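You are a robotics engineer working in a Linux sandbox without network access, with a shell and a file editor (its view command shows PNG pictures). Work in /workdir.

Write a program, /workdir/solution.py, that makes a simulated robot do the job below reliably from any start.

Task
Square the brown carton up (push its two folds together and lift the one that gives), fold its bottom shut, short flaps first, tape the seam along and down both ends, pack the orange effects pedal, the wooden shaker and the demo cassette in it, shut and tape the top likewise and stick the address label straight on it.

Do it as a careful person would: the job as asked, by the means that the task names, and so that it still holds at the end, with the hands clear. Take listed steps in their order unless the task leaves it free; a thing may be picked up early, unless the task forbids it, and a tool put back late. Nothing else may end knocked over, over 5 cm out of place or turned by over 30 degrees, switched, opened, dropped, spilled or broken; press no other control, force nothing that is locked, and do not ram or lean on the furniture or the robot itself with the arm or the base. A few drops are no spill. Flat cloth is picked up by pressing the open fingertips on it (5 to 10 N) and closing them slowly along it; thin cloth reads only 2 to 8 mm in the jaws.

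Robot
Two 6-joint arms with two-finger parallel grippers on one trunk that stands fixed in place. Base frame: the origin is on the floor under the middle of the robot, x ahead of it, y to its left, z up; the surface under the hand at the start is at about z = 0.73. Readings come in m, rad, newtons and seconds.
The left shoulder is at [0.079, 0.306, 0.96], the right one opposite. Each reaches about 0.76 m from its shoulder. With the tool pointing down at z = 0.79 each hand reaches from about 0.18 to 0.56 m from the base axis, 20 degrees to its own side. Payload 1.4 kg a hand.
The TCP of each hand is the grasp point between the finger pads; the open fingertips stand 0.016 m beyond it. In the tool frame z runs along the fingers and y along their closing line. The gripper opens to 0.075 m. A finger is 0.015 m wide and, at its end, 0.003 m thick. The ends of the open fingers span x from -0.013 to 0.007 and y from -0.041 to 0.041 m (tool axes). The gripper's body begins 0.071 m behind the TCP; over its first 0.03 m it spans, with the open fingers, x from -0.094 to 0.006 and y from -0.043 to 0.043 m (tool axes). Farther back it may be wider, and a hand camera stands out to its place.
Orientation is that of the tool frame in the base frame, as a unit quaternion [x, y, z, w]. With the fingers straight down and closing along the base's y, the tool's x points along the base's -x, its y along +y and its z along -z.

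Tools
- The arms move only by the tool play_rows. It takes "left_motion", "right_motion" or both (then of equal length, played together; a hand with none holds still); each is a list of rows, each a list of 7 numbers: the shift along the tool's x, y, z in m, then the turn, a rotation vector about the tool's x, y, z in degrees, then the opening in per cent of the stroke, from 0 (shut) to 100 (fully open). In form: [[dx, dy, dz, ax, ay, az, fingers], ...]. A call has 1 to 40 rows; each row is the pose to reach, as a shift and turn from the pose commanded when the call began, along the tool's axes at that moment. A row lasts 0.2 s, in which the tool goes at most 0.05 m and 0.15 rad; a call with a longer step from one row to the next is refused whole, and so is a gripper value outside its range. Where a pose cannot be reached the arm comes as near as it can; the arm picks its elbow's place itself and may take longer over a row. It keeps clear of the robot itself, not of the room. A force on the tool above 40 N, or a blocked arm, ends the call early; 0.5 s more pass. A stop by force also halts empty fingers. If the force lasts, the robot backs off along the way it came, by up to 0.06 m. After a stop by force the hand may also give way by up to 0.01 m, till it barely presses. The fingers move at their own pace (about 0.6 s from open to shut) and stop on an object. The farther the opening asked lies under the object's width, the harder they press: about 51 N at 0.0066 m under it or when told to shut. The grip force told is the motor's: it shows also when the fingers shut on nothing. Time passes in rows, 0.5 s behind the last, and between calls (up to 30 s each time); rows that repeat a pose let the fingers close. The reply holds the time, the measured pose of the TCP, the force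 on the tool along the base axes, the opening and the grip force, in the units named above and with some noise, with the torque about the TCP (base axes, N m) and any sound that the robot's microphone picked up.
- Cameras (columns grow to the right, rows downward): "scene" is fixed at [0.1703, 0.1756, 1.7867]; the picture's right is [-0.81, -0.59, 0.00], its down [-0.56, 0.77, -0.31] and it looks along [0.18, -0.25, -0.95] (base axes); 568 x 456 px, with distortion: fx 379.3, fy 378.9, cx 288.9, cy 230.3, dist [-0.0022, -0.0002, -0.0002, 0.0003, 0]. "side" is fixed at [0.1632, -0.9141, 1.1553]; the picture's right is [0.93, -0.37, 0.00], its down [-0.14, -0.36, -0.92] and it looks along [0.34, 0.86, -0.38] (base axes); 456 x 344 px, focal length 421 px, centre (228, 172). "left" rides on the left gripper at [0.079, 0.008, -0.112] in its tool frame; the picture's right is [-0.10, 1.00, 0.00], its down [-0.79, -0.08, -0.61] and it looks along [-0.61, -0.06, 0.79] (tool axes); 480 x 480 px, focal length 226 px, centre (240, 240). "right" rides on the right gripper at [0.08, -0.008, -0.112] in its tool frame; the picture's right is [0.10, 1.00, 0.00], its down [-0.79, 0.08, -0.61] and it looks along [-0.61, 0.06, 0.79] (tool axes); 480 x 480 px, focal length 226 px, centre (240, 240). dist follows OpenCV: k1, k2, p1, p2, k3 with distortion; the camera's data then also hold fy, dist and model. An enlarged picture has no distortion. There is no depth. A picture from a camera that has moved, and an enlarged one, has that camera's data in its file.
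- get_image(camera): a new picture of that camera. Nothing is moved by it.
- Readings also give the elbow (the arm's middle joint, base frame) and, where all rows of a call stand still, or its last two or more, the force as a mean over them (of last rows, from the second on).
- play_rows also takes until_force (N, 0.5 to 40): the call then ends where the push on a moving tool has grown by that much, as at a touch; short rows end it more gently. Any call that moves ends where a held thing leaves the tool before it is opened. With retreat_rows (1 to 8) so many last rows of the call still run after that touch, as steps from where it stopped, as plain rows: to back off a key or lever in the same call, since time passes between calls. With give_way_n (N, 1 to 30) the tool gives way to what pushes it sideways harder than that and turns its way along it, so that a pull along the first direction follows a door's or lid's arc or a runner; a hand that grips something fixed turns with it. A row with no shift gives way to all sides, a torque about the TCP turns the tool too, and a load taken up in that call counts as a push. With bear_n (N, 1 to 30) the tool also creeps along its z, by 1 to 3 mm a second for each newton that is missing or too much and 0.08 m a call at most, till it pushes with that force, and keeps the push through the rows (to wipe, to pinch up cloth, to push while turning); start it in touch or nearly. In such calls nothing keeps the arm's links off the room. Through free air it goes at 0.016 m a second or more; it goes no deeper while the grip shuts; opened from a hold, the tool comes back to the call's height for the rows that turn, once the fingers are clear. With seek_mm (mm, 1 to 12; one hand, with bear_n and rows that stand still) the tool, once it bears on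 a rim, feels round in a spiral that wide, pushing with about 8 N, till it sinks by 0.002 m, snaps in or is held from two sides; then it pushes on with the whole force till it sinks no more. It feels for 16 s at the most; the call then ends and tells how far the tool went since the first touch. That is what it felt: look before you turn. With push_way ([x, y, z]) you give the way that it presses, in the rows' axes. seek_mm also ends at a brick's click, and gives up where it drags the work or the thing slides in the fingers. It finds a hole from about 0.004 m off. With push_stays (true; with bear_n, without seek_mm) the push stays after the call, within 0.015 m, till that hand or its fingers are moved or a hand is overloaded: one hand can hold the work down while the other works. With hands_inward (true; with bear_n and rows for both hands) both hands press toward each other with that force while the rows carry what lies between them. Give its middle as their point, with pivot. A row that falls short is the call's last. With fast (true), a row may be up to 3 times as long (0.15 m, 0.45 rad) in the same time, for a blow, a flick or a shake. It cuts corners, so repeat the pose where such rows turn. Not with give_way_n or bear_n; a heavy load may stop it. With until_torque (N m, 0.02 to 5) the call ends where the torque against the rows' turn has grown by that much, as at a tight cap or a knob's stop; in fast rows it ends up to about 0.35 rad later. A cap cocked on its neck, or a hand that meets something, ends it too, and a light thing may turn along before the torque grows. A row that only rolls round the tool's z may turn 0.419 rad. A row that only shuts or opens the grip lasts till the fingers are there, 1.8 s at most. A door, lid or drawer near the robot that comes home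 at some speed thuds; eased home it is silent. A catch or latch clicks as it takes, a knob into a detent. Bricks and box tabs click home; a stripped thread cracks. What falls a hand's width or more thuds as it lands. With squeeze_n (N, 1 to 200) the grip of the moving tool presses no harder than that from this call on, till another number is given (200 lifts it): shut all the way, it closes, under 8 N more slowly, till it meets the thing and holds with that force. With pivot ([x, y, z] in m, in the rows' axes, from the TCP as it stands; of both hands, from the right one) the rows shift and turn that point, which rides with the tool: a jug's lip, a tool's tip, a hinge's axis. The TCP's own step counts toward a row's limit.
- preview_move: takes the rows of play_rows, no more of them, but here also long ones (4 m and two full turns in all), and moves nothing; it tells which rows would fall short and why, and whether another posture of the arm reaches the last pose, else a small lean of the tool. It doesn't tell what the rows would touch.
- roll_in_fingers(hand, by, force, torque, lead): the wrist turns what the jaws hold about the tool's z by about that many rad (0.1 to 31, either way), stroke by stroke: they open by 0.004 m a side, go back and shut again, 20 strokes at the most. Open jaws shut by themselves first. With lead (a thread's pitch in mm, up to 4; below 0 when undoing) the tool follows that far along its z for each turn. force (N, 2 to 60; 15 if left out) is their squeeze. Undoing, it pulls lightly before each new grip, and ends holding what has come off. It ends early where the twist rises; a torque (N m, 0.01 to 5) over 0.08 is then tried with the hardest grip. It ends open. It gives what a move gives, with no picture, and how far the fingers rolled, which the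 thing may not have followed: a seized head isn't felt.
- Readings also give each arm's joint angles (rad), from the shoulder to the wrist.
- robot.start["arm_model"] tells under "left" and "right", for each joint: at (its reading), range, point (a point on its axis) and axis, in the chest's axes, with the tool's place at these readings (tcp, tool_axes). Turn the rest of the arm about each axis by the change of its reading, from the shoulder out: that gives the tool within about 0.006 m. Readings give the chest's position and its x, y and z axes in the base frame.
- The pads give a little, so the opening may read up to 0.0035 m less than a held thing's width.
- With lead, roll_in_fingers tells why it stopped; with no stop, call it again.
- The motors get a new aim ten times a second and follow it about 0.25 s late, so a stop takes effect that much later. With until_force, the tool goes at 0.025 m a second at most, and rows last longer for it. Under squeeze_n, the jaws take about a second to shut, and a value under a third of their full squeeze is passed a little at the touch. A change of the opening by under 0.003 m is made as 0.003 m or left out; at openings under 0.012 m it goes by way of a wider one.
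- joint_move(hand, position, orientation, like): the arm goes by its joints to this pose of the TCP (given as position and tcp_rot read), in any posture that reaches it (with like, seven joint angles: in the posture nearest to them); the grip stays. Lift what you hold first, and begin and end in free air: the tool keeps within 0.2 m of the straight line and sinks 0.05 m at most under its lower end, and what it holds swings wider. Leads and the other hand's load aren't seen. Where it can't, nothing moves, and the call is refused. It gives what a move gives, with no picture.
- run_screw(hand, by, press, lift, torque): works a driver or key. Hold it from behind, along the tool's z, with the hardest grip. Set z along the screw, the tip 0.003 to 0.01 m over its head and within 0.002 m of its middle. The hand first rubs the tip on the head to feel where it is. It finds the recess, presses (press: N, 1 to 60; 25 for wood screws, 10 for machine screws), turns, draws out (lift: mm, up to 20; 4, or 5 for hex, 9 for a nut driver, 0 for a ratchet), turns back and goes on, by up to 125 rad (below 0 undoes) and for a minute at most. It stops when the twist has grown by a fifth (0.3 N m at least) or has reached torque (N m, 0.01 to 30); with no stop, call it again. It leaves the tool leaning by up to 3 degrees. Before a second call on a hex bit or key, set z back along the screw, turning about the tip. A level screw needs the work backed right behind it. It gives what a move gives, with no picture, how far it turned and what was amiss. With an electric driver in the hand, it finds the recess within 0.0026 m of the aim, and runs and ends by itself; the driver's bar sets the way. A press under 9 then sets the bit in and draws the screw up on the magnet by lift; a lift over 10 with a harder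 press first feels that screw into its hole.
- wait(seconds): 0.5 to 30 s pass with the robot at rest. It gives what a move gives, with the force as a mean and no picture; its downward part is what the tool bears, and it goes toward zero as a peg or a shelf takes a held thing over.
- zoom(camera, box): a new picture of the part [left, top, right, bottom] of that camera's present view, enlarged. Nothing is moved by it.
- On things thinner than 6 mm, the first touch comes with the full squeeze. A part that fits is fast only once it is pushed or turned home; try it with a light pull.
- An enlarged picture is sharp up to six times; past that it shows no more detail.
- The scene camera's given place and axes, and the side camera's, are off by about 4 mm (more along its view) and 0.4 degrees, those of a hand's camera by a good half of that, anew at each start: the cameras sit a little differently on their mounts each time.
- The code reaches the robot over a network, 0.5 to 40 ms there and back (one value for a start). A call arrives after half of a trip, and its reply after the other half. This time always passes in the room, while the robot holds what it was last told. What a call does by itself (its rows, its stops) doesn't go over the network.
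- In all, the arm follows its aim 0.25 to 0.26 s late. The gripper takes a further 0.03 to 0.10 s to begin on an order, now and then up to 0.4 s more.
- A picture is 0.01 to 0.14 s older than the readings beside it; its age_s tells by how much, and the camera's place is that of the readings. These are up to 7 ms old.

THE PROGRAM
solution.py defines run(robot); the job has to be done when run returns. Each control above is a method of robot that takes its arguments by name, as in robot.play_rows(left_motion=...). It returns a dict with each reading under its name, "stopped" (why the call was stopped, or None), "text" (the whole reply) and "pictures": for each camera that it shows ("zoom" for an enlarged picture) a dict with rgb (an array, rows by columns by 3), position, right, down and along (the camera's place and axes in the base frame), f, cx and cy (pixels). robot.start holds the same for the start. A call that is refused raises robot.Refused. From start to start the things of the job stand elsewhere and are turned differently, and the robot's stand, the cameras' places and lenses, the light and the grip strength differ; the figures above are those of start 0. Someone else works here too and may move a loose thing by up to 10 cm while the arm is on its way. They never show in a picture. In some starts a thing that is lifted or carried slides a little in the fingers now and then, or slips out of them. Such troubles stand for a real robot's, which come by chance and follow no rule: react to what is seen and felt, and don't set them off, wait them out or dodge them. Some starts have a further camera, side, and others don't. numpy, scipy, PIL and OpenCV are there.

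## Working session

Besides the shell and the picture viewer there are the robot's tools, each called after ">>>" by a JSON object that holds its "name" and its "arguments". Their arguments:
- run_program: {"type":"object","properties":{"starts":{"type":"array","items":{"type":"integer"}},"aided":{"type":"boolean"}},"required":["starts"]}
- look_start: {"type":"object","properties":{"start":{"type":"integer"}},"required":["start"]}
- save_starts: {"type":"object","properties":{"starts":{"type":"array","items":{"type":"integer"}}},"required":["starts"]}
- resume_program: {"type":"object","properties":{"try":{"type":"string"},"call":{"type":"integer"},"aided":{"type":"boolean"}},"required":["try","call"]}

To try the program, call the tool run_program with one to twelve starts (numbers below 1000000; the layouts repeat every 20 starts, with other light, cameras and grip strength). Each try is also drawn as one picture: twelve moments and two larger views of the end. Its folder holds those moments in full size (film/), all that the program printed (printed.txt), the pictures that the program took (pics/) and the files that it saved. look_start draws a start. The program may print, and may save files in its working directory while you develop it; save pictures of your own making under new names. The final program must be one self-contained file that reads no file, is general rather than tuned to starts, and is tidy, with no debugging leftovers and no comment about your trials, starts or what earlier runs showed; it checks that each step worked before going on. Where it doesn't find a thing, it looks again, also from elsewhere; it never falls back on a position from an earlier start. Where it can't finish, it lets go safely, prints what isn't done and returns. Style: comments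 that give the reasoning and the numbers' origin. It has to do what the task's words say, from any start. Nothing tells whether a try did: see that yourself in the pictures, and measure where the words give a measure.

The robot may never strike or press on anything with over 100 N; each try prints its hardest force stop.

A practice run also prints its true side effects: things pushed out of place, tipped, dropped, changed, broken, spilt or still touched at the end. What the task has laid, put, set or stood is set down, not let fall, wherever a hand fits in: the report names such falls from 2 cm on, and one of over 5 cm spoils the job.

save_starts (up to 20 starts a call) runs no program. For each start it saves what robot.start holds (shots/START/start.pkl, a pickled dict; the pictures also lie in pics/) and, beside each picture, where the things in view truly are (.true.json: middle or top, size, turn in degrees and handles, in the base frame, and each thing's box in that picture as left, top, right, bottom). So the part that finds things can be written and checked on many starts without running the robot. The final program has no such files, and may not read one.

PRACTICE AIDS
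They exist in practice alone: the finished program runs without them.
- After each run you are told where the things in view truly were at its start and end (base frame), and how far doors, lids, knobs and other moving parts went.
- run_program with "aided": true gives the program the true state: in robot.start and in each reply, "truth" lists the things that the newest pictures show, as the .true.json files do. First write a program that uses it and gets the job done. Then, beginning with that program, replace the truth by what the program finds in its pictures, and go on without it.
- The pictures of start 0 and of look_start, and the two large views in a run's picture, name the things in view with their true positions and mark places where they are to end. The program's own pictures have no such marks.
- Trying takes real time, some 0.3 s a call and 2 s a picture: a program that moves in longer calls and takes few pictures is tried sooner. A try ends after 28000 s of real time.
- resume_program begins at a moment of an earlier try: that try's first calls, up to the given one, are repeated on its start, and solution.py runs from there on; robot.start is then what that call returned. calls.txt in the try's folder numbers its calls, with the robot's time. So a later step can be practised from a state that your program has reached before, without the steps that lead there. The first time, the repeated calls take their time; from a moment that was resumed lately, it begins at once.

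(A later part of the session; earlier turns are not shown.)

View /workdir/runs/092_start10/film.png

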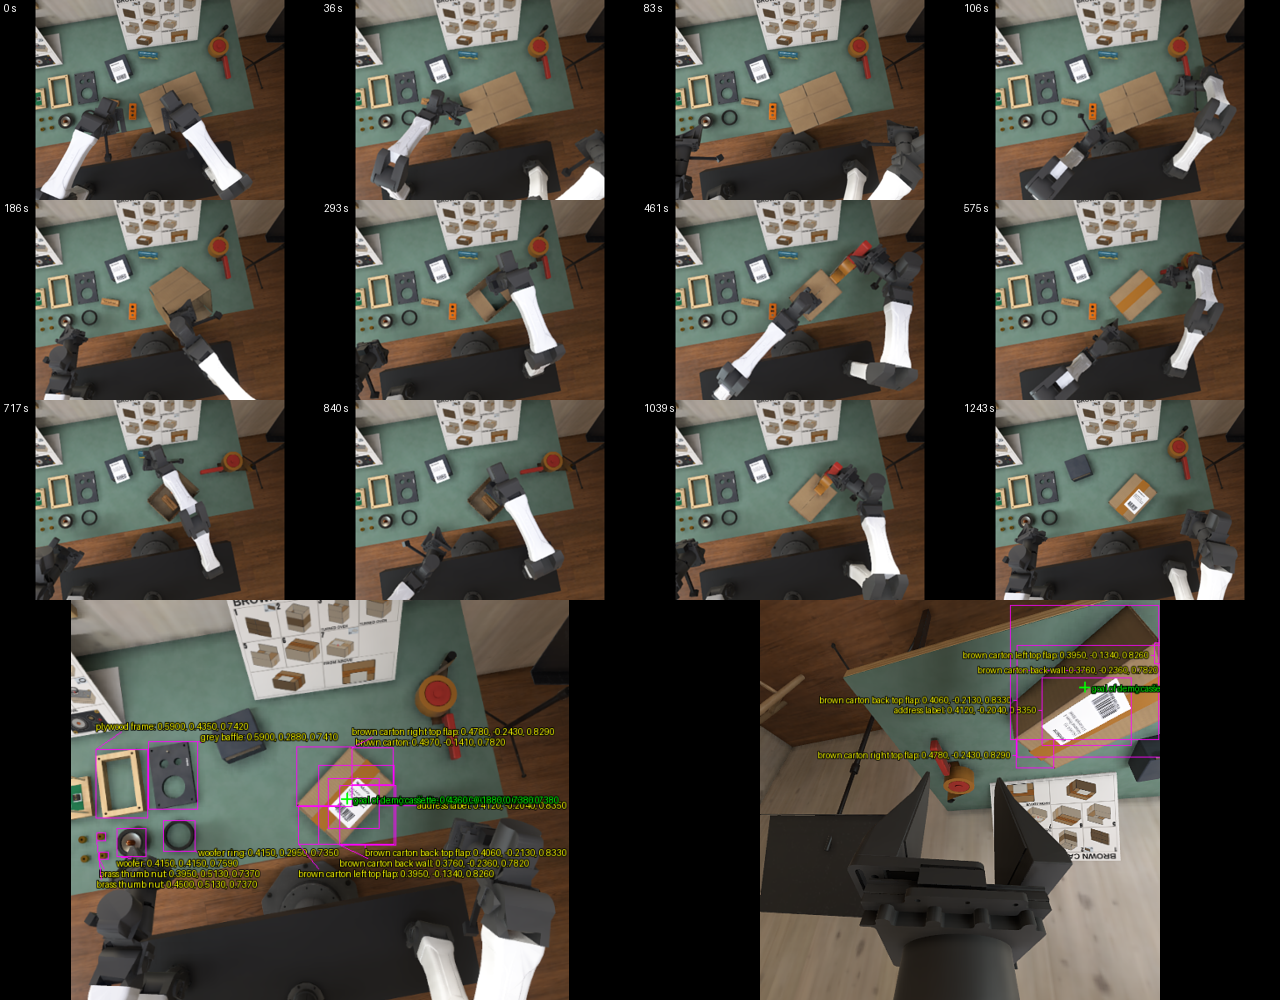

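```bash
cd /workdir && cat src/a_base.py src/b_body.py src/c_space.py
```

```text
import copy
import itertools
import re

import cv2
import numpy as np
from scipy import ndimage, optimize
from scipy.spatial import KDTree
from scipy.spatial.transform import Rotation

UP = np.array([0.0, 0.0, 1.0])
DEG = np.pi / 180
HANDS = ("left", "right")
BENCH = 0.73  # the bench's top. The arms are calibrated against it, so it is exact in the frame used here.
LAG = 0.09  # how far a hand may lag its command: from 0.1 m on, the robot takes the arm for blocked


class Failed(Exception):
    """A step did not work and could not be put right."""


class Slipped(Failed):
    """What a hand held has left it."""


def vec(*values):
    return np.array(values, float)


def xyz(x, y, z):
    """Points from coordinates, each a number or an array."""
    return np.stack(np.broadcast_arrays(x, y, z), -1).astype(float)


def dot(a, b):
    return np.sum(a * b, axis=-1)


def unit(v):
    v = np.asarray(v, float)
    return v / np.linalg.norm(v, axis=-1, keepdims=True)


def turn(axis, degrees):
    """Rotation matrices about an axis; `degrees` may be an array."""
    return Rotation.from_rotvec(unit(axis) * np.asarray(degrees, float)[..., None] * DEG).as_matrix()


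def rotvec(matrix):
    return Rotation.from_matrix(matrix).as_rotvec()


def sin(degrees):
    return np.sin(np.asarray(degrees) * DEG)


def cos(degrees):
    return np.cos(np.asarray(degrees) * DEG)


def heading(degrees):
    return np.stack([cos(degrees), sin(degrees), 0 * cos(degrees)], -1)


def bearing(v):
    return np.arctan2(v[..., 1], v[..., 0]) / DEG


def wrap(degrees, period=360.0):
    return (degrees + period / 2) % period - period / 2


class Pose:
    """A rigid frame, or a stack of them: origin p and axes R (as columns)."""

    def __init__(self, p=(0, 0, 0), R=None):
        p, R = np.array(p, float), np.eye(3) if R is None else np.array(R, float)
        self.p, self.R = p + 0 * R[..., 0], R + 0 * p[..., None]

    @staticmethod
    def stack(poses):
        return Pose([pose.p for pose in poses], [pose.R for pose in poses])

    def __getitem__(self, index):
        return Pose(self.p[index], self.R[index])

    def __mul__(self, other):
        return Pose(self.p + (self.R @ other.p[..., None])[..., 0], self.R @ other.R)

    def __call__(self, *point):
        """Points given in this frame, in the parent frame."""
        points = np.asarray(point[0] if len(point) == 1 else point, float)
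        origin = self.p[..., None, :] if self.p.ndim > 1 and points.ndim > 1 else self.p
        return points @ self.R.swapaxes(-1, -2) + origin

    def inv(self):
        back = self.R.swapaxes(-1, -2)
        return Pose(-(back @ self.p[..., None])[..., 0], back)

    def moved(self, shift):
        return Pose(self.p + shift, self.R)

    def turned(self, axis, degrees, about=None):
        about = self.p if about is None else about
        R = turn(axis, degrees)
        return Pose(about + R @ (self.p - about), R @ self.R)

    def toward(self, other, share):
        part = Rotation.from_rotvec(share * rotvec(other.R @ self.R.T)).as_matrix()
        return Pose(self.p + share * (other.p - self.p), part @ self.R)

    def gap(self, other):
        """Distance (m) and angle (rad) to another pose."""
        return np.linalg.norm(other.p - self.p), np.linalg.norm(rotvec(other.R @ self.R.T))


def flat_pose(x, y, degrees):
    return Pose(xyz(x, y, BENCH), turn(UP, degrees))


def slight(error, about):
    """The motion by a shift and a rotation vector (six numbers) about a point."""
    return Pose(about + error[:3], Rotation.from_rotvec(error[3:]).as_matrix()) * Pose(-about)


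def aim(along, camera_side):
    """Tool axes with the fingers along `along` and the camera (tool x) toward `camera_side`."""
    z = unit(along)
    x = unit(camera_side - z * dot(camera_side, z)[..., None])
    return np.stack([x, np.cross(z, x), z + 0 * x], -1)


def grid(*axes):
    """Every combination of these values, as one array for each."""
    return [values.ravel() for values in np.meshgrid(*map(np.atleast_1d, axes), indexing="ij")]


class Kinematics:
    """One arm's geometry, read from robot.start["arm_model"], for its six real joints.

    The arm is a yaw joint, three pitch joints in one plane, a wrist yaw and a roll,
    so a pose can be solved in closed form. All methods take stacks too.
    """

    REAL = [0, 1, 3, 4, 5, 6]
    STIFFNESS = vec(80, 80, 80, 10, 10, 10)  # N m/rad: reported joint torque over joint lag

    def __init__(self, model, chest):
        self.zero = np.array(model["at"])[self.REAL]
        self.low, self.high = np.array(model["range"])[self.REAL].T
        self.points = chest(np.array(model["point"])[self.REAL])
        self.axes = unit(np.array(model["axis"])[self.REAL] @ chest.R.T)
        self.tool = chest * Pose(model["tcp"], Rotation.from_matrix(np.array(model["tool_axes"]).T).as_matrix())
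        base, shoulder, elbow, pitch, yaw, roll = self.points
        self.base = vec(base[0], base[1], shoulder[2])
        self.mirror = np.sign(self.axes[0, 2])
        self.offset = np.linalg.norm(shoulder - self.base)
        self.upper, self.fore = np.linalg.norm(elbow - shoulder), np.linalg.norm(pitch - elbow)
        outward = np.cross(self.axes[1], UP)
        self.crank = np.arctan2((pitch - elbow) @ outward, (pitch - elbow)[2]) - self.zero[1] - self.zero[2]
        wrist = roll + self.axes[5] * ((yaw - roll) @ self.axes[5])
        self.link = np.linalg.norm(wrist - pitch)
        self.wrist = self.tool.inv()(wrist)
        self.offsets, self.mount = np.zeros(6), Pose()

    def corrected(self, error):
        """This arm with its joints' zeros off by error[:6] and its base moved by error[6:]."""
        arm = copy.copy(self)
        arm.offsets, arm.mount = error[:6], slight(error[6:], self.base)
        return arm

    def chain(self, q):
        """The tool's pose, and a point on and the direction of each joint's axis."""
        angles = (np.asarray(q) + self.offsets - self.zero) / DEG
        none = 0 * angles[..., :1]
        frame = Pose(self.mount.p + none, self.mount.R + none[..., None])
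        points, axes = [], []
        for i, (point, axis) in enumerate(zip(self.points, self.axes)):
            points.append(frame(point))
            axes.append(frame.R @ axis)
            R = frame.R @ turn(axis, angles[..., i])
            frame = Pose(points[-1] - R @ point, R)
        return frame * self.tool, np.stack(points, -2), np.stack(axes, -2)

    def solve(self, goal):
        """Joint angles for a pose, and how far the nearest joint is from its stop (rad; below 0: out of reach)."""
        goal = self.mount.inv() * goal
        w = goal(self.wrist) - self.base
        radius = np.hypot(w[..., 0], w[..., 1])
        out, side = heading(bearing(w)), heading(bearing(w) + 90)
        x, z = goal.R[..., 0], goal.R[..., 2]
        pitch = np.arctan2(dot(z, out), z[..., 2]) % (2 * np.pi)
        r, h = radius - self.offset - self.link * np.sin(pitch), w[..., 2] - self.link * np.cos(pitch)
        reach = np.hypot(r, h)
        cosine = (reach ** 2 - self.upper ** 2 - self.fore ** 2) / (2 * self.upper * self.fore)
        bend = np.arccos(np.clip(cosine, -1, 1))
        shoulder = np.arctan2(r, h) - np.arctan2(self.fore * np.sin(bend), self.upper + self.fore * np.cos(bend))
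        elbow = bend - self.crank
        normal = out * np.cos(pitch)[..., None] - UP * np.sin(pitch)[..., None]
        q = np.stack([self.mirror * bearing(w) * DEG, shoulder, elbow, pitch - shoulder - elbow,
                      np.arccos(np.clip(self.mirror * dot(z, side), -1, 1)),
                      self.mirror * np.arctan2(dot(np.cross(normal, x), z), dot(normal, x))], -1) - self.offsets
        # A stretched elbow counts as a stop too: 0.3 rad of bend is 6 mm short of full reach.
        stretch = np.where(cosine < 1, bend - 0.3, -0.3 - 5 * (reach - self.upper - self.fore))
        return q, np.minimum(np.minimum(q - self.low, self.high - q).min(-1), stretch)

    def pushing(self, pose, *loads):
        """The command that leaves the soft joints at `pose` while they exert each (force, point) of `loads`."""
        q = self.solve(pose)[0]
        reached, points, axes = self.chain(q)
        torque = sum(dot(np.cross(axes, at[..., None, :] - points), force[..., None, :]) for force, at in loads)
        return self.chain(q + torque / self.STIFFNESS)[0] * reached.inv() * pose

    def strength(self, pose):
        """How hard the fingers can press down at a pose."""
        return 10 * LAG / np.linalg.norm(self.pushing(pose, (-10 * UP, pose.p)).p - pose.p, axis=-1)
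from a_base import *

# Each hand's camera in its tool frame, from the robot's description.
CAMERA = {hand: Pose((0.0795, 0.008 * side, -0.112), aim(vec(-0.61, -0.06 * side, 0.79), vec(-0.1 * side, 1, 0)))
          for hand, side in zip(HANDS, (1, -1))}


class View:
    """A picture with its camera: maps between pixels and the base frame."""

    def __init__(self, data, correction=Pose()):
        self.rgb = np.ascontiguousarray(data["rgb"])
        self.size = vec(*self.rgb.shape[1::-1])
        self.given = Pose(data["position"], aim(data["along"], np.array(data["right"], float)))
        self.pose = correction * self.given
        self.f = vec(data["f"], data.get("fy", data["f"]))
        self.c = vec(data["cx"], data["cy"])
        self.dist = np.array(data.get("dist", np.zeros(5)), float)

    def pixel(self, points):
        d = (points - self.pose.p) @ self.pose.R
        xy = d[..., :2] / np.maximum(d[..., 2:], 1e-3)
        if self.dist.any():
            k1, k2, p1, p2, k3 = self.dist
            x, y = xy[..., 0], xy[..., 1]
            r2 = np.minimum(x * x + y * y, 1.5)
            radial = 1 + r2 * (k1 + r2 * (k2 + r2 * k3))
            xy = np.stack([x * radial + 2 * p1 * x * y + p2 * (r2 + 2 * x * x),
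                           y * radial + p1 * (r2 + 2 * y * y) + 2 * p2 * x * y], -1)
        return xy * self.f + self.c - 0.5

    def ray(self, pixels):
        xy = (np.asarray(pixels, float) + 0.5 - self.c) / self.f
        if self.dist.any():
            xy = cv2.undistortPoints(xy.reshape(-1, 1, 2), np.eye(3), self.dist).reshape(xy.shape)
        return np.concatenate([xy, np.ones_like(xy[..., :1])], -1) @ self.pose.R.T

    def hit(self, pixels, z):
        """Where the pixels' rays meet the level z."""
        d = self.ray(pixels)
        return self.pose.p + d * ((z - self.pose.p[2]) / d[..., 2:])


class Body:
    """The robot's controls in absolute, corrected poses. Keeps track of the commanded pose of each hand.

    `read` is each arm as its motors tell it, `arm` as it truly is; they are alike until the calibration.
    """

    def __init__(self, robot):
        self.robot = robot
        self.state = dict(robot.start)
        chest = Pose(self.state["chest position"], np.array(self.state["chest axes"]).T)
        self.read = {h: Kinematics(robot.start["arm_model"][h], chest) for h in HANDS}
        self.arm = dict(self.read)
        self.mounts = {camera: Pose() for camera in HANDS + ("scene",)}  # how each camera is off
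        self.cmd = {h: self.pose(h) for h in HANDS}
        self.grip = {h: 0.075 for h in HANDS}

    def call(self, name, **arguments):
        reply = getattr(self.robot, name)(**arguments)
        self.state.update(reply)
        return reply

    def joints(self, hand):
        return np.array(self.state[hand + "_joint angles"])[Kinematics.REAL]

    def correction(self, hand, q, mount=Pose()):
        """The motion from where the tool (or what is mounted on it) is read at these angles to where it is."""
        return self.arm[hand].chain(q)[0] * mount * self.read[hand].chain(q)[0].inv()

    def pose(self, hand):
        told = Pose(self.state[hand + "_position"], Rotation.from_quat(self.state[hand + "_tcp_rot"]).as_matrix())
        return self.correction(hand, self.joints(hand)) * told

    def force(self, hand):
        return np.array(self.state[hand + "_force"])

    def width(self, hand):
        return self.state[hand + "_grip_width"]

    def view(self, camera, data):
        mount = self.mounts[camera]
        return View(data, self.correction(camera, self.joints(camera), mount) if camera in HANDS else mount)

    def wait(self, seconds=0.5):
        self.call("wait", seconds=seconds)

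    def move(self, paths, speed=0.15, spin=35.0, hold=0, **options):
        """Lead the hands through their lists of poses (m/s, degrees/s); both keep in step.

        A number in a list is a new opening in m. Returns why the move was stopped, or None.
        """
        paths = {h: list(p) if isinstance(p, (list, tuple)) else [p] for h, p in paths.items()}
        now = {h: (self.cmd[h], self.grip[h]) for h in paths}
        rows = []
        for k in range(max(len(p) for p in paths.values())):
            goal, count = dict(now), 1
            for h, path in paths.items():
                if k < len(path) and isinstance(path[k], Pose):
                    goal[h] = (path[k], now[h][1])
                    far, angle = now[h][0].gap(path[k])
                    # A row lasts 0.2 s and may go 0.05 m and 0.15 rad, of which the correction may take a little.
                    count = max(count, int(np.ceil(max(far / min(0.2 * speed, 0.045),
                                                       angle / min(0.2 * spin * DEG, 0.135)) - 1e-6)))
                elif k < len(path):
                    goal[h] = (now[h][0], float(np.clip(path[k], 0, 0.075)))
            rows += [{h: (now[h][0].toward(goal[h][0], i / count), goal[h][1]) for h in paths}
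                     for i in range(1, count + 1)]
            now = goal
        rows += [now] * hold
        for first in range(0, len(rows), 40):
            stopped = self.play(rows[first:first + 40], options)
            if stopped:
                return stopped
        return None

    def glide(self, paths, **options):
        """A move that nothing should stop."""
        stopped = self.move(paths, **options)
        if stopped:
            raise (Slipped if "held thing" in stopped else Failed)(f"a move was stopped: {stopped}")

    def play(self, rows, options):
        motions = {}
        for h in rows[0]:
            poses = Pose.stack([self.cmd[h]] + [row[h][0] for row in rows])
            told = self.correction(h, self.arm[h].solve(poses)[0]).inv() * poses
            steps = told[0].inv() * told[1:]
            openings = [row[h][1] / 0.00075 for row in rows]
            motions[h + "_motion"] = np.column_stack([steps.p, rotvec(steps.R) / DEG, np.clip(openings, 0, 100)]).tolist()
        reply = self.call("play_rows", **motions, **options)
        stopped = reply["stopped"]
        found = re.search(r"row (\d+)", stopped or "")
        k = min(int(found.group(1)), len(rows)) - 1 if found else len(rows) - 1
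        for h in rows[0]:
            start, (end, self.grip[h]) = rows[k - 1][h][0] if k else self.cmd[h], rows[k][h]
            if stopped and "now the measured one" in reply["text"]:
                end = self.pose(h)
            elif stopped:
                # The command is left on the stopped row's line, as far along as the tool got.
                line = end.p - start.p
                share = (self.pose(h).p - start.p) @ line / max(line @ line, 1e-8)
                end = start.toward(end, float(np.clip(share, -3, 1)))
            self.cmd[h] = end
        return stopped
from b_body import *

TIP = 0.016  # the fingertips stand this far beyond the TCP
CUBE = np.array(list(itertools.product((-1.0, 1.0), repeat=3)))


def tipped(point, R):
    """The TCP pose that puts the fingertips' end at `point`."""
    return Pose(point - TIP * R[..., 2], R)


def by_tip(point, along, camera_side):
    return tipped(point, aim(along, camera_side))


def hand_balls(opening):
    """The gripper as balls (x, y, z, radius) in the tool frame, for an opening in m. The fingertips come first."""
    balls = []
    # A finger is a wedge: flat on the camera's side, widening toward -x, thickening outward.
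    for back, width, thick in ((0.003, 0.010, 0.003), (0.012, 0.020, 0.005), (0.024, 0.031, 0.007),
                               (0.038, 0.043, 0.013), (0.052, 0.056, 0.020), (0.066, 0.078, 0.026),
                               (0.082, 0.102, 0.030)):
        r = thick / 2
        balls += [(x, side * (opening / 2 + r), TIP - back, r) for side in (-1, 1)
                  for x in np.linspace(0.007 - r, 0.007 - width + r, 2 if back < 0.02 else 4)]
    balls += [(x, y, -0.088, 0.014) for x in (-0.007, -0.032, -0.057, -0.082) for y in (-0.03, 0.03)]
    balls += [(x, 0, -0.088, 0.014) for x in (-0.007, -0.044, -0.082)]
    balls += [(-0.08, 0, -0.11, 0.016)] + [(-0.044, 0, z, 0.031) for z in (-0.115, -0.14, -0.166)]
    balls += [(x, 0, -0.127, 0.010) for x in (0.0, 0.02, 0.04, 0.06)] + [(0.085, 0, -0.126, 0.022)]
    return np.array(balls)


# The robot keeps its hands off its own body by a coarser shape. These balls were fitted to what preview_move refuses.
GUARD = np.array([(-0.027, 0, -0.038, 0.087), (-0.037, 0, -0.065, 0.096), (0.088, 0, -0.122, 0.041)])


def sized(points, radii):
    return np.concatenate([points, np.broadcast_to(np.asarray(radii, float)[..., None], points.shape[:-1] + (1,))], -1)


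def placed(balls, pose):
    return sized(pose(balls[:, :3]), balls[:, 3])


def arm_balls(arm, q, carried):
    """Balls in the base frame: first those `carried` in the tool frame, then the arm's links."""
    pose, points, _ = arm.chain(q)
    shoulder, elbow, pitch, yaw = (points[..., i, :] for i in (1, 2, 3, 4))
    wrist = pose(arm.wrist)
    motor = unit(yaw - wrist)  # the wrist yaw motor sits beside the hand, on its axis
    links = [(elbow + (pitch - elbow) * s, 0.045 - 0.008 * s) for s in np.linspace(0, 1, 7)]
    links += [(shoulder + (elbow - shoulder) * s, 0.04) for s in (0.5, 0.75)]
    links += [(wrist + motor * 0.055, 0.036), ((wrist + pitch) / 2 + motor * 0.045, 0.034)]
    links = sized(np.stack([p for p, _ in links], -2), [r for _, r in links])
    return np.concatenate([placed(carried, pose), links], -2)


def guard_balls(arm, command):
    """An arm as the robot takes it when it keeps the two apart: as commanded, fingers open, links 14 mm thicker."""
    balls = arm_balls(arm, arm.solve(command)[0], hand_balls(0.075)[np.r_[0:48:3, 48:68]])
    balls[..., -11:, 3] += 0.014
    return balls


class Block:
    """A box that stands for a thing the arms must keep off."""

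    def __init__(self, name, frame, size):
        self.name, self.frame, self.half = name, frame, np.array(size, float) / 2

    def distance(self, points):
        d = np.abs((points - self.frame.p) @ self.frame.R) - self.half
        outside = np.maximum(d, 0)
        return np.sqrt(dot(outside, outside)) + np.minimum(d.max(-1), 0)

    def corners(self):
        return self.frame(CUBE * self.half)

    def within(self, parent, name=None):
        """This block, given in the frame `parent`, in the frame that `parent` is given in."""
        return Block(name or self.name, parent * self.frame, 2 * self.half)

    def balls(self, radius):
        """The box's shell as balls of this radius, in the parent frame."""
        inner = np.maximum(self.half - 0.8 * radius, 0)
        axes = [np.linspace(-h, h, int(np.ceil(h / radius * 1.2)) + 1) for h in inner]
        points = xyz(*grid(*axes))
        return sized(self.frame(points[(np.abs(points) >= inner - 1e-9).any(-1)]), radius)


def span(xs, ys, zs, name=""):
    """The block between these limits."""
    limits = np.array([xs, ys, zs], float)
    return Block(name, Pose(limits.mean(1)), np.ptp(limits, axis=1))


class Cloud:
    """Balls as an obstacle: the other arm and what it holds."""

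    def __init__(self, name, balls):
        radii = np.ceil(balls[:, 3] / 0.004 - 0.25) * 0.004  # a few sizes, each with its search tree
        self.name, self.trees = name, [(KDTree(balls[radii == radius, :3]), radius) for radius in np.unique(radii)]

    def distance(self, points):
        return np.min([tree.query(points)[0] - radius for tree, radius in self.trees], 0)


def gaps(balls, obstacles):
    """Each ball's gap to the nearest obstacle, up to 0.1 m."""
    least = np.full(balls.shape[:-1], 0.1)
    flat = balls.reshape(-1, 4)
    low, high = flat[:, :3].min(0), flat[:, :3].max(0)
    for thing in obstacles:
        if thing.distance((low + high) / 2) < np.linalg.norm(high - low) / 2 + 0.1:
            least = np.minimum(least, thing.distance(balls[..., :3]) - balls[..., 3])
    return least


def clearance(balls, obstacles):
    return gaps(balls, obstacles).min(-1)


def orientations(most=70, step=10, rolls=24):
    """A grid of tool axes that lean up to `most` degrees from straight down."""
    leans = [turn(heading(azimuth), lean) for lean in np.arange(0, most + 1, step)
             for azimuth in np.linspace(0, 360, max(1, round(360 * sin(lean) / step)), endpoint=False)]
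    upright = aim(-UP, heading(np.arange(rolls) * 360 / rolls))
    return (np.array(leans)[:, None] @ upright).reshape(-1, 3, 3)


def smoothest(options, weight=0.25):
    """One of the (poses, scores) for each station, such that the worst score is high and the turns are small."""
    cost, back = None, []
    for k, (poses, scores) in enumerate(options):
        own = np.exp(-4 * scores)
        if k:
            before = options[k - 1][0].R.reshape(-1, 9)
            angle = np.arccos(np.clip((poses.R.reshape(-1, 9) @ before.T - 1) / 2, -1, 1))
            total = cost + weight * angle ** 2 * (1 + (angle / 0.6) ** 4)
            back.append(total.argmin(1))
            own = own + total.min(1)
        cost = own
    chosen = [int(cost.argmin())]
    for table in reversed(back):
        chosen.insert(0, int(table[chosen[0]]))
    return [o[0][i] for o, i in zip(options, chosen)], min(o[1][i] for o, i in zip(options, chosen))


def find_way(start, goal, free, low, high, rng):
    """A list of joint angles from start to goal with `free` straight moves between them (two growing trees)."""
    if free(start, goal):
        return [start, goal]
    trees = [([start], [None]), ([goal], [None])]
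    for k in range(600):
        (nodes, parents), (others, _) = trees[k % 2], trees[1 - k % 2]
        middle = start + (goal - start) * rng.random()
        target = np.clip(middle + rng.normal(size=6) * vec(0.6, 0.6, 0.6, 0.6, 0.5, 0.6) * (0.5 + k / 200), low, high)
        near = int(np.linalg.norm(np.array(nodes) - target, axis=1).argmin())
        step = target - nodes[near]
        new = nodes[near] + step * min(1, 0.6 / np.linalg.norm(step))
        if not free(nodes[near], new):
            continue
        nodes.append(new)
        parents.append(near)
        meet = int(np.linalg.norm(np.array(others) - new, axis=1).argmin())
        if free(new, others[meet]):
            halves = []
            for (points, links), i in zip(trees, (len(nodes) - 1, meet)[::1 - 2 * (k % 2)]):
                halves.append([])
                while i is not None:
                    halves[-1].append(points[i])
                    i = links[i]
            way = halves[0][::-1] + halves[1]
            short = [way[0]]
            while len(way) > 1:
                way = way[next(i for i in range(len(way) - 1, 0, -1) if i == 1 or free(way[0], way[i])):]
                short.append(way[0])
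            return short
    return None


class Mover(Body):
    """A body that knows what stands around it and plans its moves."""

    def __init__(self, robot):
        super().__init__(robot)
        self.load = {h: np.zeros((0, 4)) for h in HANDS}  # what each hand holds, as balls in the tool frame
        self.rng = np.random.default_rng(0)
        x, z = self.arm["left"].base[[0, 2]]
        # The plate that carries the arms, the mast between them and the arms' pedestals.
        self.trunk = [Block("plate", Pose((x - 0.045, 0, z - 0.07)), (0.23, 0.76, 0.03)),
                      Block("mast", Pose((x - 0.09, 0, z + 0.4)), (0.12, 0.12, 0.9))]
        self.trunk += [Block("pedestal", Pose(self.arm[h].base - 0.02 * UP), (0.08, 0.08, 0.12)) for h in HANDS]
        self.core = [span((-0.2, x + 0.078), (-0.4, 0.4), (0, z - 0.117))]  # what GUARD has to stay off
        self.core += [Block("pedestal", Pose(self.arm[h].base - 0.02 * UP), (0.055, 0.055, 0.09)) for h in HANDS]

    def carried(self, hand, opening=None):
        opening = self.grip[hand] if opening is None else opening
        return np.vstack([hand_balls(opening), self.load[hand]])

    def other(self, hand):
        """The other arm as an obstacle."""
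        h = HANDS[hand == "left"]
        return Cloud(h + " arm", np.vstack([arm_balls(self.arm[h], self.joints(h), self.carried(h))[20:],
                                            guard_balls(self.arm[h], self.cmd[h])]))

    def ease(self, hand, poses, far, near=(), opening=None):
        """How well poses suit the arm: 1 with 0.35 rad to every joint's stop and 3 cm of room, 0 at the limit.

        What the fingers work on is `near`: to that, the gap need only grow with the distance from their tips.
        """
        q, margin = self.arm[hand].solve(poses)
        balls = arm_balls(self.arm[hand], q, self.carried(hand, opening))
        room = np.minimum(clearance(balls, list(far) + self.trunk), clearance(placed(GUARD, poses), self.core)) / 0.03
        back = np.linalg.norm(balls[..., 8:, :3] - poses(0, 0, TIP)[..., None, :], axis=-1)
        close = (gaps(balls[..., 8:, :], near) / np.minimum(0.3 * back, 0.025)).min(-1)
        return np.minimum(np.minimum(room, close), margin / 0.35)

    def options(self, hand, poses, far, near=(), opening=None, liking=0.0):
        """The reachable ones of these poses and their scores, for `smoothest`."""
        reach = self.arm[hand].solve(poses)[1]
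        keep = reach >= min(0.05, np.sort(reach)[-min(8, len(reach))])
        return poses[keep], np.minimum(self.ease(hand, poses[keep], far, near, opening), 1.2) + (liking + 0 * reach)[keep]

    def travel(self, hand, goal, obstacles, speed=0.24):
        """Take a hand to a pose through free air, 3 cm clear of everything where its ends allow that."""
        arm, carried = self.arm[hand], self.carried(hand, max(self.width(hand), self.grip[hand]))
        obstacles = list(obstacles) + self.trunk + [self.other(hand)]
        (start, _), (end, margin) = arm.solve(self.cmd[hand]), arm.solve(goal)
        if margin < -0.02:
            raise Failed(f"the {hand} arm does not reach its goal")

        def room(q):
            return np.minimum(clearance(arm_balls(arm, q, carried), obstacles),
                              clearance(placed(GUARD, arm.chain(q)[0]), self.core) + 0.015)

        ends = np.array([start, end])
        tight = room(ends)

        def between(a, b, step):
            return np.linspace(a, b, int(np.abs(b - a).max() / step) + 2)

        for wanted in (0.03, 0.015):
            def free(a, b):
                q = between(a, b, 0.05)
                away = np.abs(q[:, None] - ends).max(-1)
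                need = np.minimum((tight - 0.003 + 0.06 * away).min(-1), wanted)
                return (room(q) >= need).all()

            way = find_way(start, end, free, arm.low + 0.05, arm.high - 0.05, self.rng)
            if way:
                break
        else:
            raise Failed(f"no free way for the {hand} arm")
        fine = arm.chain(np.vstack([between(a, b, 0.01)[1:] for a, b in zip(way, way[1:])]))[0]
        poses = [self.cmd[hand]]
        for k in range(1, len(fine.p)):
            far, angle = poses[-1].gap(fine[k])
            if far > 0.2 * speed or angle > 0.14:
                poses.append(fine[k - 1])
        self.glide({hand: poses[1:] + [goal]}, speed=0.25, spin=42)
```

```bash
cd /workdir && cat src/e_sizes.py src/h_survey.py src/j_handle.py
```

```text
from d_sight import *

# The carton, measured on pictures of it: half the distance between its walls' mid-planes, the card's thickness.
LONG, SHORT, CARD = 0.1067, 0.0767, 0.0033
# Half the height of the walls: to the hinges of the long flaps, and to those of the short ones. The flaps' length.
RIM, LOW_RIM, FLAP = 0.051, 0.047, 0.0755

# The flat carton in the frame of its lowest wall (x from fold to fold, y toward its top flaps): four walls with flaps.
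FLAT = [span(xs, (-half, half), zs).corners()
        for (x0, x1), rim, inset, zs in (((-0.105, 0.105), RIM, 0.002, (0, 0.0033)),
                                         ((0.105, 0.255), LOW_RIM, 0.004, (0.001, 0.0065)),
                                         ((-0.105, 0.045), LOW_RIM, 0.004, (0.0045, 0.009)),
                                         ((0.045, 0.255), RIM, 0.002, (0.009, 0.0123)))
        for xs, half in (((x0, x1), rim), ((x0 + inset, x1 - inset), rim + FLAP))]
from g_things import *

BENCH_TOP = span((0.0, 1.2), (-1.0, 1.0), (BENCH - 0.3, BENCH), "bench")
# Before the things are known, the arms keep above all that may lie on the bench.
UNKNOWN = span((0.0, 1.2), (-1.0, 1.0), (BENCH - 0.3, BENCH + 0.09), "low things")
# The part of the bench on which the job's things may lie.
WORK_AREA = np.array([(x, y, BENCH) for x in np.linspace(0.25, 0.65, 6) for y in np.linspace(-0.55, 0.25, 11)])


def around(point, radius):
    return point + radius * heading(np.arange(0, 360, 45))


class Surveyor(Looker):
    """A robot that finds the job's things and keeps track of them."""

    def __init__(self, robot):
        super().__init__(robot)
        self.things = the_things()
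        self.carton = self.things["carton"]
        self.ground = Ground(self.develop("scene", self.lens["scene"]), [])

    def on_bench(self, *but):
        return [thing for thing in self.things.values() if thing.frame is not None and thing not in but]

    def obstacles(self, *but):
        """All that the arms must keep off, but for the things named."""
        return [BENCH_TOP] + self.ground.blocks + [block for thing in self.on_bench(*but) for block in thing.solid()]

    def face(self, hand, point, normal):
        """Show a point to the hand's camera, as nearly from along `normal` as there is room for."""
        poses, ease = self.showing(hand, point, self.obstacles())
        way = np.linalg.norm(self.arm[hand].solve(poses)[0] - self.joints(hand), axis=1)
        score = np.minimum(4 * ease, 2) + 2 * unit((poses * CAMERA[hand]).p - point) @ normal - 0.1 * way
        self.move({hand: [0.0]})
        self.travel(hand, poses[int(score.argmax())], self.obstacles())
        self.wait()

    def possible(self, point):
        """Whether one of the job's things can be at this point: on the bench, within reach, not in a sign."""
        signs = [block for block in self.ground.blocks if block.name == "sign"]
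        reach = min(np.linalg.norm(point - arm.base) for arm in self.arm.values())
        return self.ground.depth(point) > -0.02 and reach < 0.78 and point[1] < 0.35 and clearance(sized(point, 0)[None], signs) > 0

    def search(self, thing, obstacles):
        """Find a thing with the scene camera: where it was, where its colour shows, and then all over the bench."""
        others = [hull for other in self.on_bench(thing) for hull in other.shape()]
        radius = 0.07 + np.ptp(np.vstack(thing.hulls), axis=0).max() / 2

        def spots():
            if thing.frame is not None:
                self.clear_view(np.vstack(thing.shape()), obstacles)
                yield thing.middle()
            self.clear_view(WORK_AREA, obstacles)
            yield from thing.hints(self.look(), self.possible, others)[:10]
            yield from (vec(x, y, BENCH) for x in (0.22, 0.37, 0.52, 0.67) for y in np.arange(-0.55, 0.3, 0.16))

        for spot in spots():
            found = thing.candidates(self.look("scene", around(spot, radius)), self.possible, others)
            if found and found[0][1] > 0.5:
                close = self.look("scene", np.vstack(thing.shape(flat_pose(*found[0][0]))))
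                place, match = thing.fit([close], found[0][0], others, (0.005, 0.005, 4))
                if match > 0.65:
                    thing.frame = flat_pose(*place)
                    return True
        return False

    def search_by_hand(self, thing, obstacles):
        """Look for a thing with the hands' cameras, which see behind what hides it from the scene camera."""
        others = [hull for other in self.on_bench(thing) for hull in other.shape()]
        spots = [] if thing.frame is None else [thing.middle()]
        for spot in spots + [vec(0.4, y, BENCH) for y in (-0.15, 0.1, -0.4)]:
            hand = HANDS[int(spot[1] < -0.05)]
            for pose in self.viewpoints(hand, spot, obstacles + [UNKNOWN], 3):
                self.travel(hand, pose, obstacles + [UNKNOWN])
                self.wait()
                picture = self.look(hand)
                found = thing.candidates(picture, self.possible, others)
                if found and found[0][1] > 0.6:
                    thing.frame = flat_pose(*thing.fit([picture], found[0][0], others, (0.005, 0.005, 4))[0])
                    return True
            self.park(hand, obstacles + [UNKNOWN])
        return False

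    def find(self, thing, obstacles=None):
        obstacles = self.obstacles() if obstacles is None else obstacles
        if not (self.search(thing, obstacles) or self.search_by_hand(thing, obstacles)):
            raise Failed(f"the {thing.name} is not to be seen")
        # Carton and label look the same when turned half round; the one lies with x to the right, the other with x ahead.
        if thing is self.carton and thing.frame.R[1, 0] > 0 or thing.name == "label" and thing.frame.R[0, 0] < 0:
            thing.frame = thing.frame.turned(UP, 180, thing.middle())

    def track(self, *stances):
        """Look where the carton has got to. If it isn't as expected, it may also be in one of these other stances."""
        carton = self.carton
        others = [hull for other in self.on_bench(carton) for hull in other.shape()]

        def close_look():
            self.clear_view(np.vstack([np.vstack(carton.shape())[::3], carton.middle()]), self.obstacles())
            points = np.vstack([around(corner, 0.04) for corner in carton.solid()[0].corners()])
            return carton.track(self.look("scene", points), others)

        if close_look() > 0.93:
            return
        self.clear_view(WORK_AREA, self.obstacles())
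        wide = self.look("scene", around(carton.middle(), 0.38))
        guesses = [(carton.track(wide, others), carton), *carton.guesses(wide, (carton.stance,) + stances, self.possible, others)]
        carton.__dict__.update(max(guesses, key=lambda guess: guess[0])[1].__dict__)
        if close_look() < 0.82:
            raise Failed("the carton does not lie or stand as it should")

    def survey(self):
        """Calibrate arms and cameras on the flat carton, then find everything."""
        flat = self.carton
        for h in HANDS:
            self.park(h, [UNKNOWN] + self.ground.blocks, WORK_AREA)
        self.move({h: [0.0] for h in HANDS})
        self.ground = Ground(self.look(), [])
        rough = [UNKNOWN] + self.ground.blocks
        for _ in range(3):
            self.find(flat, rough)
            before, shots = flat.frame, []
            for h in HANDS:
                for pose in self.viewpoints(h, flat.middle(), rough, 6):
                    self.travel(h, pose, rough)
                    self.wait()
                    shots.append((h, self.joints(h), self.look(h)))
                self.park(h, rough, WORK_AREA)
            self.find(flat, rough)
            if before.gap(flat.frame)[0] > 0.004:
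                continue  # someone has moved it in between
            shots.append(("scene", None, self.look("scene", np.vstack(flat.shape()))))
            told = {h: self.read[h].chain(self.arm[h].solve(self.cmd[h])[0])[0] for h in HANDS}
            place, share = self.calibrate(place_of(flat.frame), shots)
            self.cmd = {h: self.correction(h, self.read[h].solve(told[h])[0]) * told[h] for h in HANDS}
            if share > 0.5:
                break
        else:
            raise Failed("the cameras could not be calibrated")
        flat.frame = flat_pose(*place)
        for thing in list(self.things.values())[1:]:
            self.find(thing, rough)
            thing.home = thing.frame
        self.clear_view(WORK_AREA, rough)
        self.ground = Ground(self.look(), [block.corners() for thing in self.on_bench() for block in thing.solid()])
from h_survey import *

LOOSE = ("effects pedal", "shaker", "cassette", "tape gun")
GUN_WEIGHT, GUN_MIDDLE = 4.3, vec(0.025, 0, 0.029)  # N, as the arm feels it; where that acts in the gun's frame

# The things go across the carton, where the short flaps don't sweep: the low ones on the bottom flaps and the cassette
# upright between them. For each: its place along the carton, the floor's height there, the grasp's depth.
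STOWAGE = {"effects pedal": (0.046, 0.0073, 0.016), "shaker": (-0.028, 0.0073, 0.019), "cassette": (0.011, 0.0033, 0.0243)}
# The deepest the fingertips get: the camera's bracket is then 6 mm over the near flap, the gripper 9 mm from the far one.
STOW_TIP, STOW_LEAN = vec(0, -0.04, 0.049), 5.0


def comfort(ease):
    """The worth of an ease: it falls steeply under a quarter (5 degrees to a joint's stop, or 8 mm of room)."""
    return np.minimum(4 * ease, 0.8 + 0.8 * ease)


def gun_grasp(flipped, lean=15.0):
    """On the handle near the roll, deep enough for the pads to bear the gun's moment; flipped: camera to the roller."""
    along = xyz(sin(lean), 0, -cos(lean))
    return Pose(vec(-0.055, -0.017, 0.029) + 0.006 * along, aim(along, vec(1 if flipped else -1, 0, 0)))


def pinches(thing, along, bite, lean, side, across):
    """Grasps from above across a thing's width: the tool in its frame once held and when coming to it, and the liking.

    A lean along the thing leaves the pads flat on it. With a lean across it, which reaches farther, the one pad meets
    the upper edge and the other fingertip the face below; shutting then tips the thing.
    """
    width, height = 2 * thing.blocks[0].half[1], thing.hulls[0][:, 2].max()
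    slant, way = np.abs(across), np.sign(across)
    lowest = height - 0.004 - 0.012 * sin(slant)  # under the top, for the lower fingertip when still open
    bite = np.minimum(bite, lowest * cos(slant) - width * sin(slant))
    held = tipped(xyz(along, 0, height - bite), aim(xyz(side * sin(lean), 0, -cos(lean)), xyz(side, 0, 0)))
    edge, gap = xyz(0, way * width / 2, height), (width + bite * sin(slant)) / cos(slant)
    coming = Pose(edge, turn(vec(1, 0, 0), across)) * Pose(xyz(0, -way * (gap - width) / 2, 0) - edge) * held
    keep = (bite > 0.008) & (gap < 0.05)
    return held[keep], coming[keep], -slant[keep] / 40


def grasps(thing):
    """The ways to take a thing in order to lay it elsewhere, in the form that `pinches` gives."""
    if thing.name == "tape gun":
        tools = gun_grasp(False, vec(15, 0, 30))
        return tools, tools, vec(0, -0.15, -0.15)
    return pinches(thing, 0.0, 0.025, *grid((0, -15, 15, -30, 30, -45, 45), (-1, 1), np.arange(-40, 41, 10)))


def uses(thing):
    """The grasps in which the right hand can work with the gun or pack a thing."""
    if thing.name == "tape gun":
        # Only with its camera toward the roller can the wrist follow the gun round the carton.
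        tools = Pose.stack([gun_grasp(True)])
        return tools, tools, vec(0)
    _, floor, bite = STOWAGE[thing.name]
    length, height = 2 * thing.blocks[0].half[0], thing.hulls[0][:, 2].max()
    # The hand can't reach the carton's floor. So a low thing is held by one end, at a slant that lets the other touch it.
    lean = STOW_LEAN - np.arcsin(np.clip((STOW_TIP[2] + bite - height - floor) / (length - 0.019), 0, 1)) / DEG
    side, across = grid((-1, 1), np.arange(-30, 31, 10) if thing.name == "cassette" else [0])
    return pinches(thing, side * (length / 2 - 0.019), bite, lean, side, across)


class Handler(Surveyor):
    """Touching, taking and putting down."""

    def __init__(self, robot):
        super().__init__(robot)
        self.held = {}  # hand: (thing, the tool in the thing's frame)
        self.zone = []  # the room that the work on the carton will need
        self.checked = None  # a thing that has just been seen to lie where it did

    def travel(self, hand, goal, obstacles, speed=0.24):
        """Rows count from the robot's last command. Where a stop has left that unsure, the hand's place tells it."""
        command = self.bearing_load(hand, self.pose(hand)) if hand in self.held else self.pose(hand)
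        far, angle = command.gap(self.cmd[hand])
        if far > 0.012 or angle > 0.09:
            log("resync", hand, round(far, 3), round(angle, 2))  #D
            self.cmd[hand] = command
        super().travel(hand, goal, obstacles, speed)

    def reach(self, hand, goal, opening):
        """Take an empty hand to a pose. Its jaws open only there, where the room for that is known."""
        if opening < self.grip[hand]:
            self.move({hand: [opening]}, squeeze_n=200)
        self.travel(hand, goal, self.obstacles())
        if opening > self.grip[hand]:
            self.move({hand: [opening]}, squeeze_n=200)

    def pressing(self, hand, pose, force):
        """The command for fingertips that are at `pose` and exert `force`, or as much of it as keeps the lag allowed."""
        arm, tip = self.arm[hand], pose(0, 0, TIP)
        lag = np.linalg.norm(arm.pushing(pose, (force, tip)).p - pose.p, axis=-1, keepdims=True)
        return arm.pushing(pose, (force * LAG / np.maximum(lag, LAG), tip))

    def tip(self, hand):
        return self.pose(hand)(0, 0, TIP)

    def settle(self, hand, pose, command=None):
        """Go to a pose in free air, and take out the 2 to 4 mm that the joints' friction leaves."""
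        self.glide({hand: command or pose}, speed=0.08, hold=1)
        for _ in range(2):
            miss = pose.p - self.pose(hand).p
            if np.linalg.norm(miss) < 0.0015:
                break
            self.glide({hand: self.cmd[hand].moved(np.clip(miss, -0.008, 0.008))}, hold=1)

    def land(self, hand, pose):
        """Set the fingertips down on what should lie at `pose`; returns how much higher it does."""
        for depth in (0.012, 0.02, 0.028):  # the arm gives about 2 mm to a newton
            self.move({hand: pose.moved(-depth * UP)}, speed=0.06)
            if self.force(hand)[2] > 3:
                break
        return (self.tip(hand) - pose(0, 0, TIP))[2]

    def fixed(self):
        return self.obstacles(self.carton, *(self.things[name] for name in LOOSE))[1:]

    def rate(self, stations, far):
        """The ease of each of several plans; a station is (hand, its pose in each plan, opening, what it works on)."""
        return np.min([np.minimum(self.ease(hand, poses, far, [BENCH_TOP] + near, opening), 1.0)
                       for hand, poses, opening, near in stations], 0)

    def styles_for(self, stations, count, liking):
        """For each of `count` plans, the style that suits one hand best; stations(plans, styles) gives its poses."""
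        plan, style = grid(np.arange(count), np.arange(len(liking)))
        own = stations(plan, style)
        ease = self.rate(own, self.fixed())
        roomy = self.rate(own, self.obstacles(self.carton)[1:]) > np.minimum(0.3, ease - 0.01)
        return (comfort(ease) + liking[style] + 0.8 * roomy).reshape(count, -1).argmax(1)

    def judge(self, stations, swept=None):
        """The worth of each of several plans: its ease, less 0.8 for each loose thing that would have to give way.

        `swept` holds, for each plan, the balls that the carton or the gun goes through.
        """
        def scores(far):
            ease = self.rate(stations, far)
            return ease if swept is None else np.minimum(ease, clearance(swept, far + self.trunk) / 0.03)

        alone = scores(self.fixed())
        each = np.array([alone] + [scores(thing.solid()) for thing in self.on_bench() if thing.name in LOOSE])
        blocking = each < np.minimum(0.3, alone)
        ease = np.where(blocking, 1, each).min(0)
        return comfort(ease) - 0.8 * blocking.sum(0), ease

    def room_for(self, stations, k, swept=None):
        """All that plan k goes through, as an obstacle."""
        balls = [arm_balls(self.arm[h], self.arm[h].solve(poses[k])[0], self.carried(h, w)) for h, poses, w, _ in stations]
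        return Cloud("work", np.vstack(balls + ([] if swept is None else [swept[k]])))

    def arrange(self, stations, liking, swept=None):
        """Choose one of the plans for some work on the carton, and put aside the loose things that are in its way."""
        worth, ease = self.judge(stations, swept)
        k = int((worth + liking).argmax())
        log("arrange", k, round(ease[k], 2), round(worth[k], 2), [round(float(self.rate([(h, p[k], w, n)], self.fixed())), 2) for h, p, w, n in stations])  #D
        if ease[k] < 0:
            raise Failed("there is no room for the hands")
        keep_off = [self.room_for(stations, k, swept)] + self.zone
        for thing in self.on_bench():
            balls = np.vstack([block.balls(0.004) for block in thing.solid()]) if thing.name in LOOSE else None
            if balls is not None and clearance(balls, keep_off) < 0.005:
                self.put_aside(thing, keep_off)
        return k

    def can_take(self, hand, thing, poses):
        """The ease of coming to a thing at these poses, or of leaving it."""
        stations = [(hand, pose, self.opening_for(thing), []) for pose in (poses, poses * Pose(-0.06 * UP))]
        return self.rate(stations, self.obstacles(thing)[1:])

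    def ways_to_take(self, hand, thing, choices=None):
        """(score, tool in the thing's frame, tool in the base frame) of the grasps that this hand has room for."""
        tools, coming, liking = choices or grasps(thing)
        poses = thing.frame * coming
        ease = self.can_take(hand, thing, poses)
        scores = np.minimum(3 * ease, 0.8 + ease) + liking
        return [(scores[k], tools[k], poses[k]) for k in np.argsort(-scores) if ease[k] > 0.08]

    @staticmethod
    def opening_for(thing):
        return 0.054 if thing.name == "tape gun" else 0.068

    def confirm(self, hand, thing):
        """See with a hand's camera whether a thing still lies where it did; if not, it is looked for anew.

        That camera may be off by a centimetre, or see too little: once the scene camera has overruled it, it isn't asked.
        """
        if self.checked is thing:
            self.checked = None
            return True
        before, others = thing.frame, [hull for other in self.on_bench(thing) for hull in other.shape()]
        place, match = thing.fit([self.look(hand)], place_of(before), others, (0.008, 0.008, 5))
        far, angle = before.gap(flat_pose(*place))
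        log("confirm", thing.name, round(match, 2), np.round((place - place_of(before)) * (1000, 1000, 1), 1))  #D
        if match > 0.5 and far < 0.012 and angle < 6 * DEG:
            return True
        if thing is self.carton:
            self.track()
        else:
            self.find(thing)
        self.checked = thing if before.gap(thing.frame)[0] < 0.004 else None
        return False

    def take(self, hand, thing, tool, pose):
        """Grasp a thing at `pose` and lift it a little. False if it has been moved or wasn't caught."""
        above = pose * Pose(-0.06 * UP)
        self.reach(hand, above, self.opening_for(thing))
        self.settle(hand, above)
        if not self.confirm(hand, thing):
            return False
        self.move({hand: self.cmd[hand] * Pose(0.06 * UP)}, speed=0.08, hold=1)
        self.move({hand: [0.0]}, hold=4, squeeze_n=200)
        self.held[hand] = (thing, tool)
        self.load[hand] = placed(np.vstack([block.balls(min(block.half.min(), 0.016)) for block in thing.blocks]), tool.inv())
        self.last_seen, thing.frame = thing.frame, None
        self.move({hand: self.bearing_load(hand, pose.moved(0.03 * UP))}, speed=0.06, hold=1)
        self.check_hold(hand)
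        log(now(self), "taken", thing.name, hand, self.width(hand), np.round(thing.blocks and self.last_seen.inv().R @ pose.R[:, 2], 2))  #D
        return True

    def bearing_load(self, hand, pose, *loads):
        """The command for a hand that holds something; only the gun is heavy enough to bend the arm."""
        thing, tool = self.held[hand]
        weight = GUN_WEIGHT if thing.name == "tape gun" else 0.5
        return self.arm[hand].pushing(pose, (weight * UP, (pose * tool.inv())(GUN_MIDDLE)), *loads)

    def check_hold(self, hand):
        if self.width(hand) < 0.01:
            raise Slipped(f"the {self.held[hand][0].name} is not in the hand")

    def let_go(self, hand, frame):
        thing, _ = self.held.pop(hand)
        thing.frame, self.load[hand] = frame, np.zeros((0, 4))

    def put(self, hand, frame):
        """Set what a hand holds down on the bench."""
        thing, tool = self.held[hand]
        pose = frame * tool
        self.travel(hand, self.bearing_load(hand, pose.moved(0.035 * UP)), self.obstacles(), speed=0.15)
        self.check_hold(hand)
        self.settle(hand, pose.moved(0.012 * UP), self.bearing_load(hand, pose.moved(0.012 * UP)))
        self.move({hand: pose.moved(-0.004 * UP)}, speed=0.04, hold=1)
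        self.move({hand: [self.opening_for(thing)]}, hold=3)
        self.let_go(hand, frame)
        self.glide({hand: pose * Pose(-0.06 * UP)}, speed=0.1)

    def free_places(self, thing, keep_off):
        """Frames, on a 2 cm grid, where a thing lies well on the bench and has room around it."""
        frames = flat_pose(*grid(np.arange(0.2, 0.7, 0.02), np.arange(-0.66, 0.32, 0.02), np.arange(-90, 91, 15)))
        middle = frames(thing.blocks[-1 if len(thing.blocks) == 1 else 1].frame.p)
        frames = frames[(self.ground.depth(middle) > 0.06) & (self.ground.depth(frames(np.vstack(thing.hulls))).min(-1) > 0)]
        return frames[self.has_room(thing, frames, keep_off)]

    def has_room(self, thing, frames, keep_off=()):
        balls = placed(np.vstack([block.balls(0.025) for block in thing.blocks]), frames)
        free = clearance(balls, self.obstacles(thing)[1:] + self.trunk) > 0.012
        free[free] = clearance(balls[free], keep_off) > 0.01
        return free

    def shift(self, thing, frames, liking, hands=HANDS):
        """Move a thing to one of these frames, as one hand can do best; again if it slips or is moved."""
        for _ in range(4):
            plans = []
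            for hand in hands:
                for score, tool, pose in self.ways_to_take(hand, thing)[:6]:
                    reach = np.flatnonzero(self.arm[hand].solve(frames * tool)[1] > 0.1)
                    reach = reach[np.argsort(-liking[reach])[:150]]
                    if len(reach):
                        total = np.minimum(3 * self.can_take(hand, thing, frames[reach] * tool), 1.2) + liking[reach]
                        plans.append((score + total.max(), hand, tool, pose, frames[reach[total.argmax()]]))
            if not plans:
                raise Failed(f"the {thing.name} can't be moved")
            score, hand, tool, pose, frame = max(plans, key=lambda plan: plan[0])
            log("shift", thing.name, hand, round(score, 2), place_of(thing.frame), place_of(frame))  #D
            try:
                if not self.take(hand, thing, tool, pose):
                    continue
                self.put(hand, frame)
            except Slipped:
                self.lost(hand)
                continue
            return self.find(thing)
        raise Failed(f"the {thing.name} could not be moved")

    def fetch(self, thing, choices):
        """Take a thing in the right hand by one of these grasps; where it lies ill for that, it is first laid elsewhere."""
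        for _ in range(5):
            ways = self.ways_to_take("right", thing, choices)
            if not ways:
                frames = self.free_places(thing, self.zone if thing.name == "tape gun" else [])
                ease = self.handiness(thing, frames, choices)
                self.shift(thing, frames[ease > 0.3], (ease + self.nearness(thing, frames))[ease > 0.3])
                continue
            try:
                if self.take("right", thing, *ways[0][1:]):
                    return
            except Slipped:
                self.lost("right")
        raise Failed(f"the {thing.name} could not be taken")

    def handiness(self, thing, frames, choices):
        """For each frame: the ease with which the right hand could take a thing there by an upright one of these grasps."""
        tools, _, liking = choices
        best = np.full(len(frames.p), -1.0)
        for k in np.flatnonzero(liking == 0):
            reach = np.flatnonzero(self.arm["right"].solve(frames * tools[k])[1] > 0.1)
            if len(reach):
                best[reach] = np.maximum(best[reach], self.can_take("right", thing, frames[reach] * tools[k]))
        return best

    def lost(self, hand):
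        """After a slip: free the hand and find the thing again."""
        thing, tool = self.held[hand]
        below = place_of(self.pose(hand) * tool.inv())
        self.let_go(hand, flat_pose(*below))
        self.glide({hand: [0.075, self.pose(hand).moved(0.04 * UP)]}, speed=0.1)
        self.find(thing)

    def put_aside(self, thing, keep_off):
        """Lay a thing out of the way: nearby, and best where it can be taken for its use."""
        frames = self.free_places(thing, keep_off)
        self.shift(thing, frames, self.nearness(thing, frames) + np.clip(3 * self.handiness(thing, frames, uses(thing)), 0, 1.5))

    @staticmethod
    def nearness(thing, frames):
        return -3 * np.linalg.norm(frames.p - thing.frame.p, axis=1)
```

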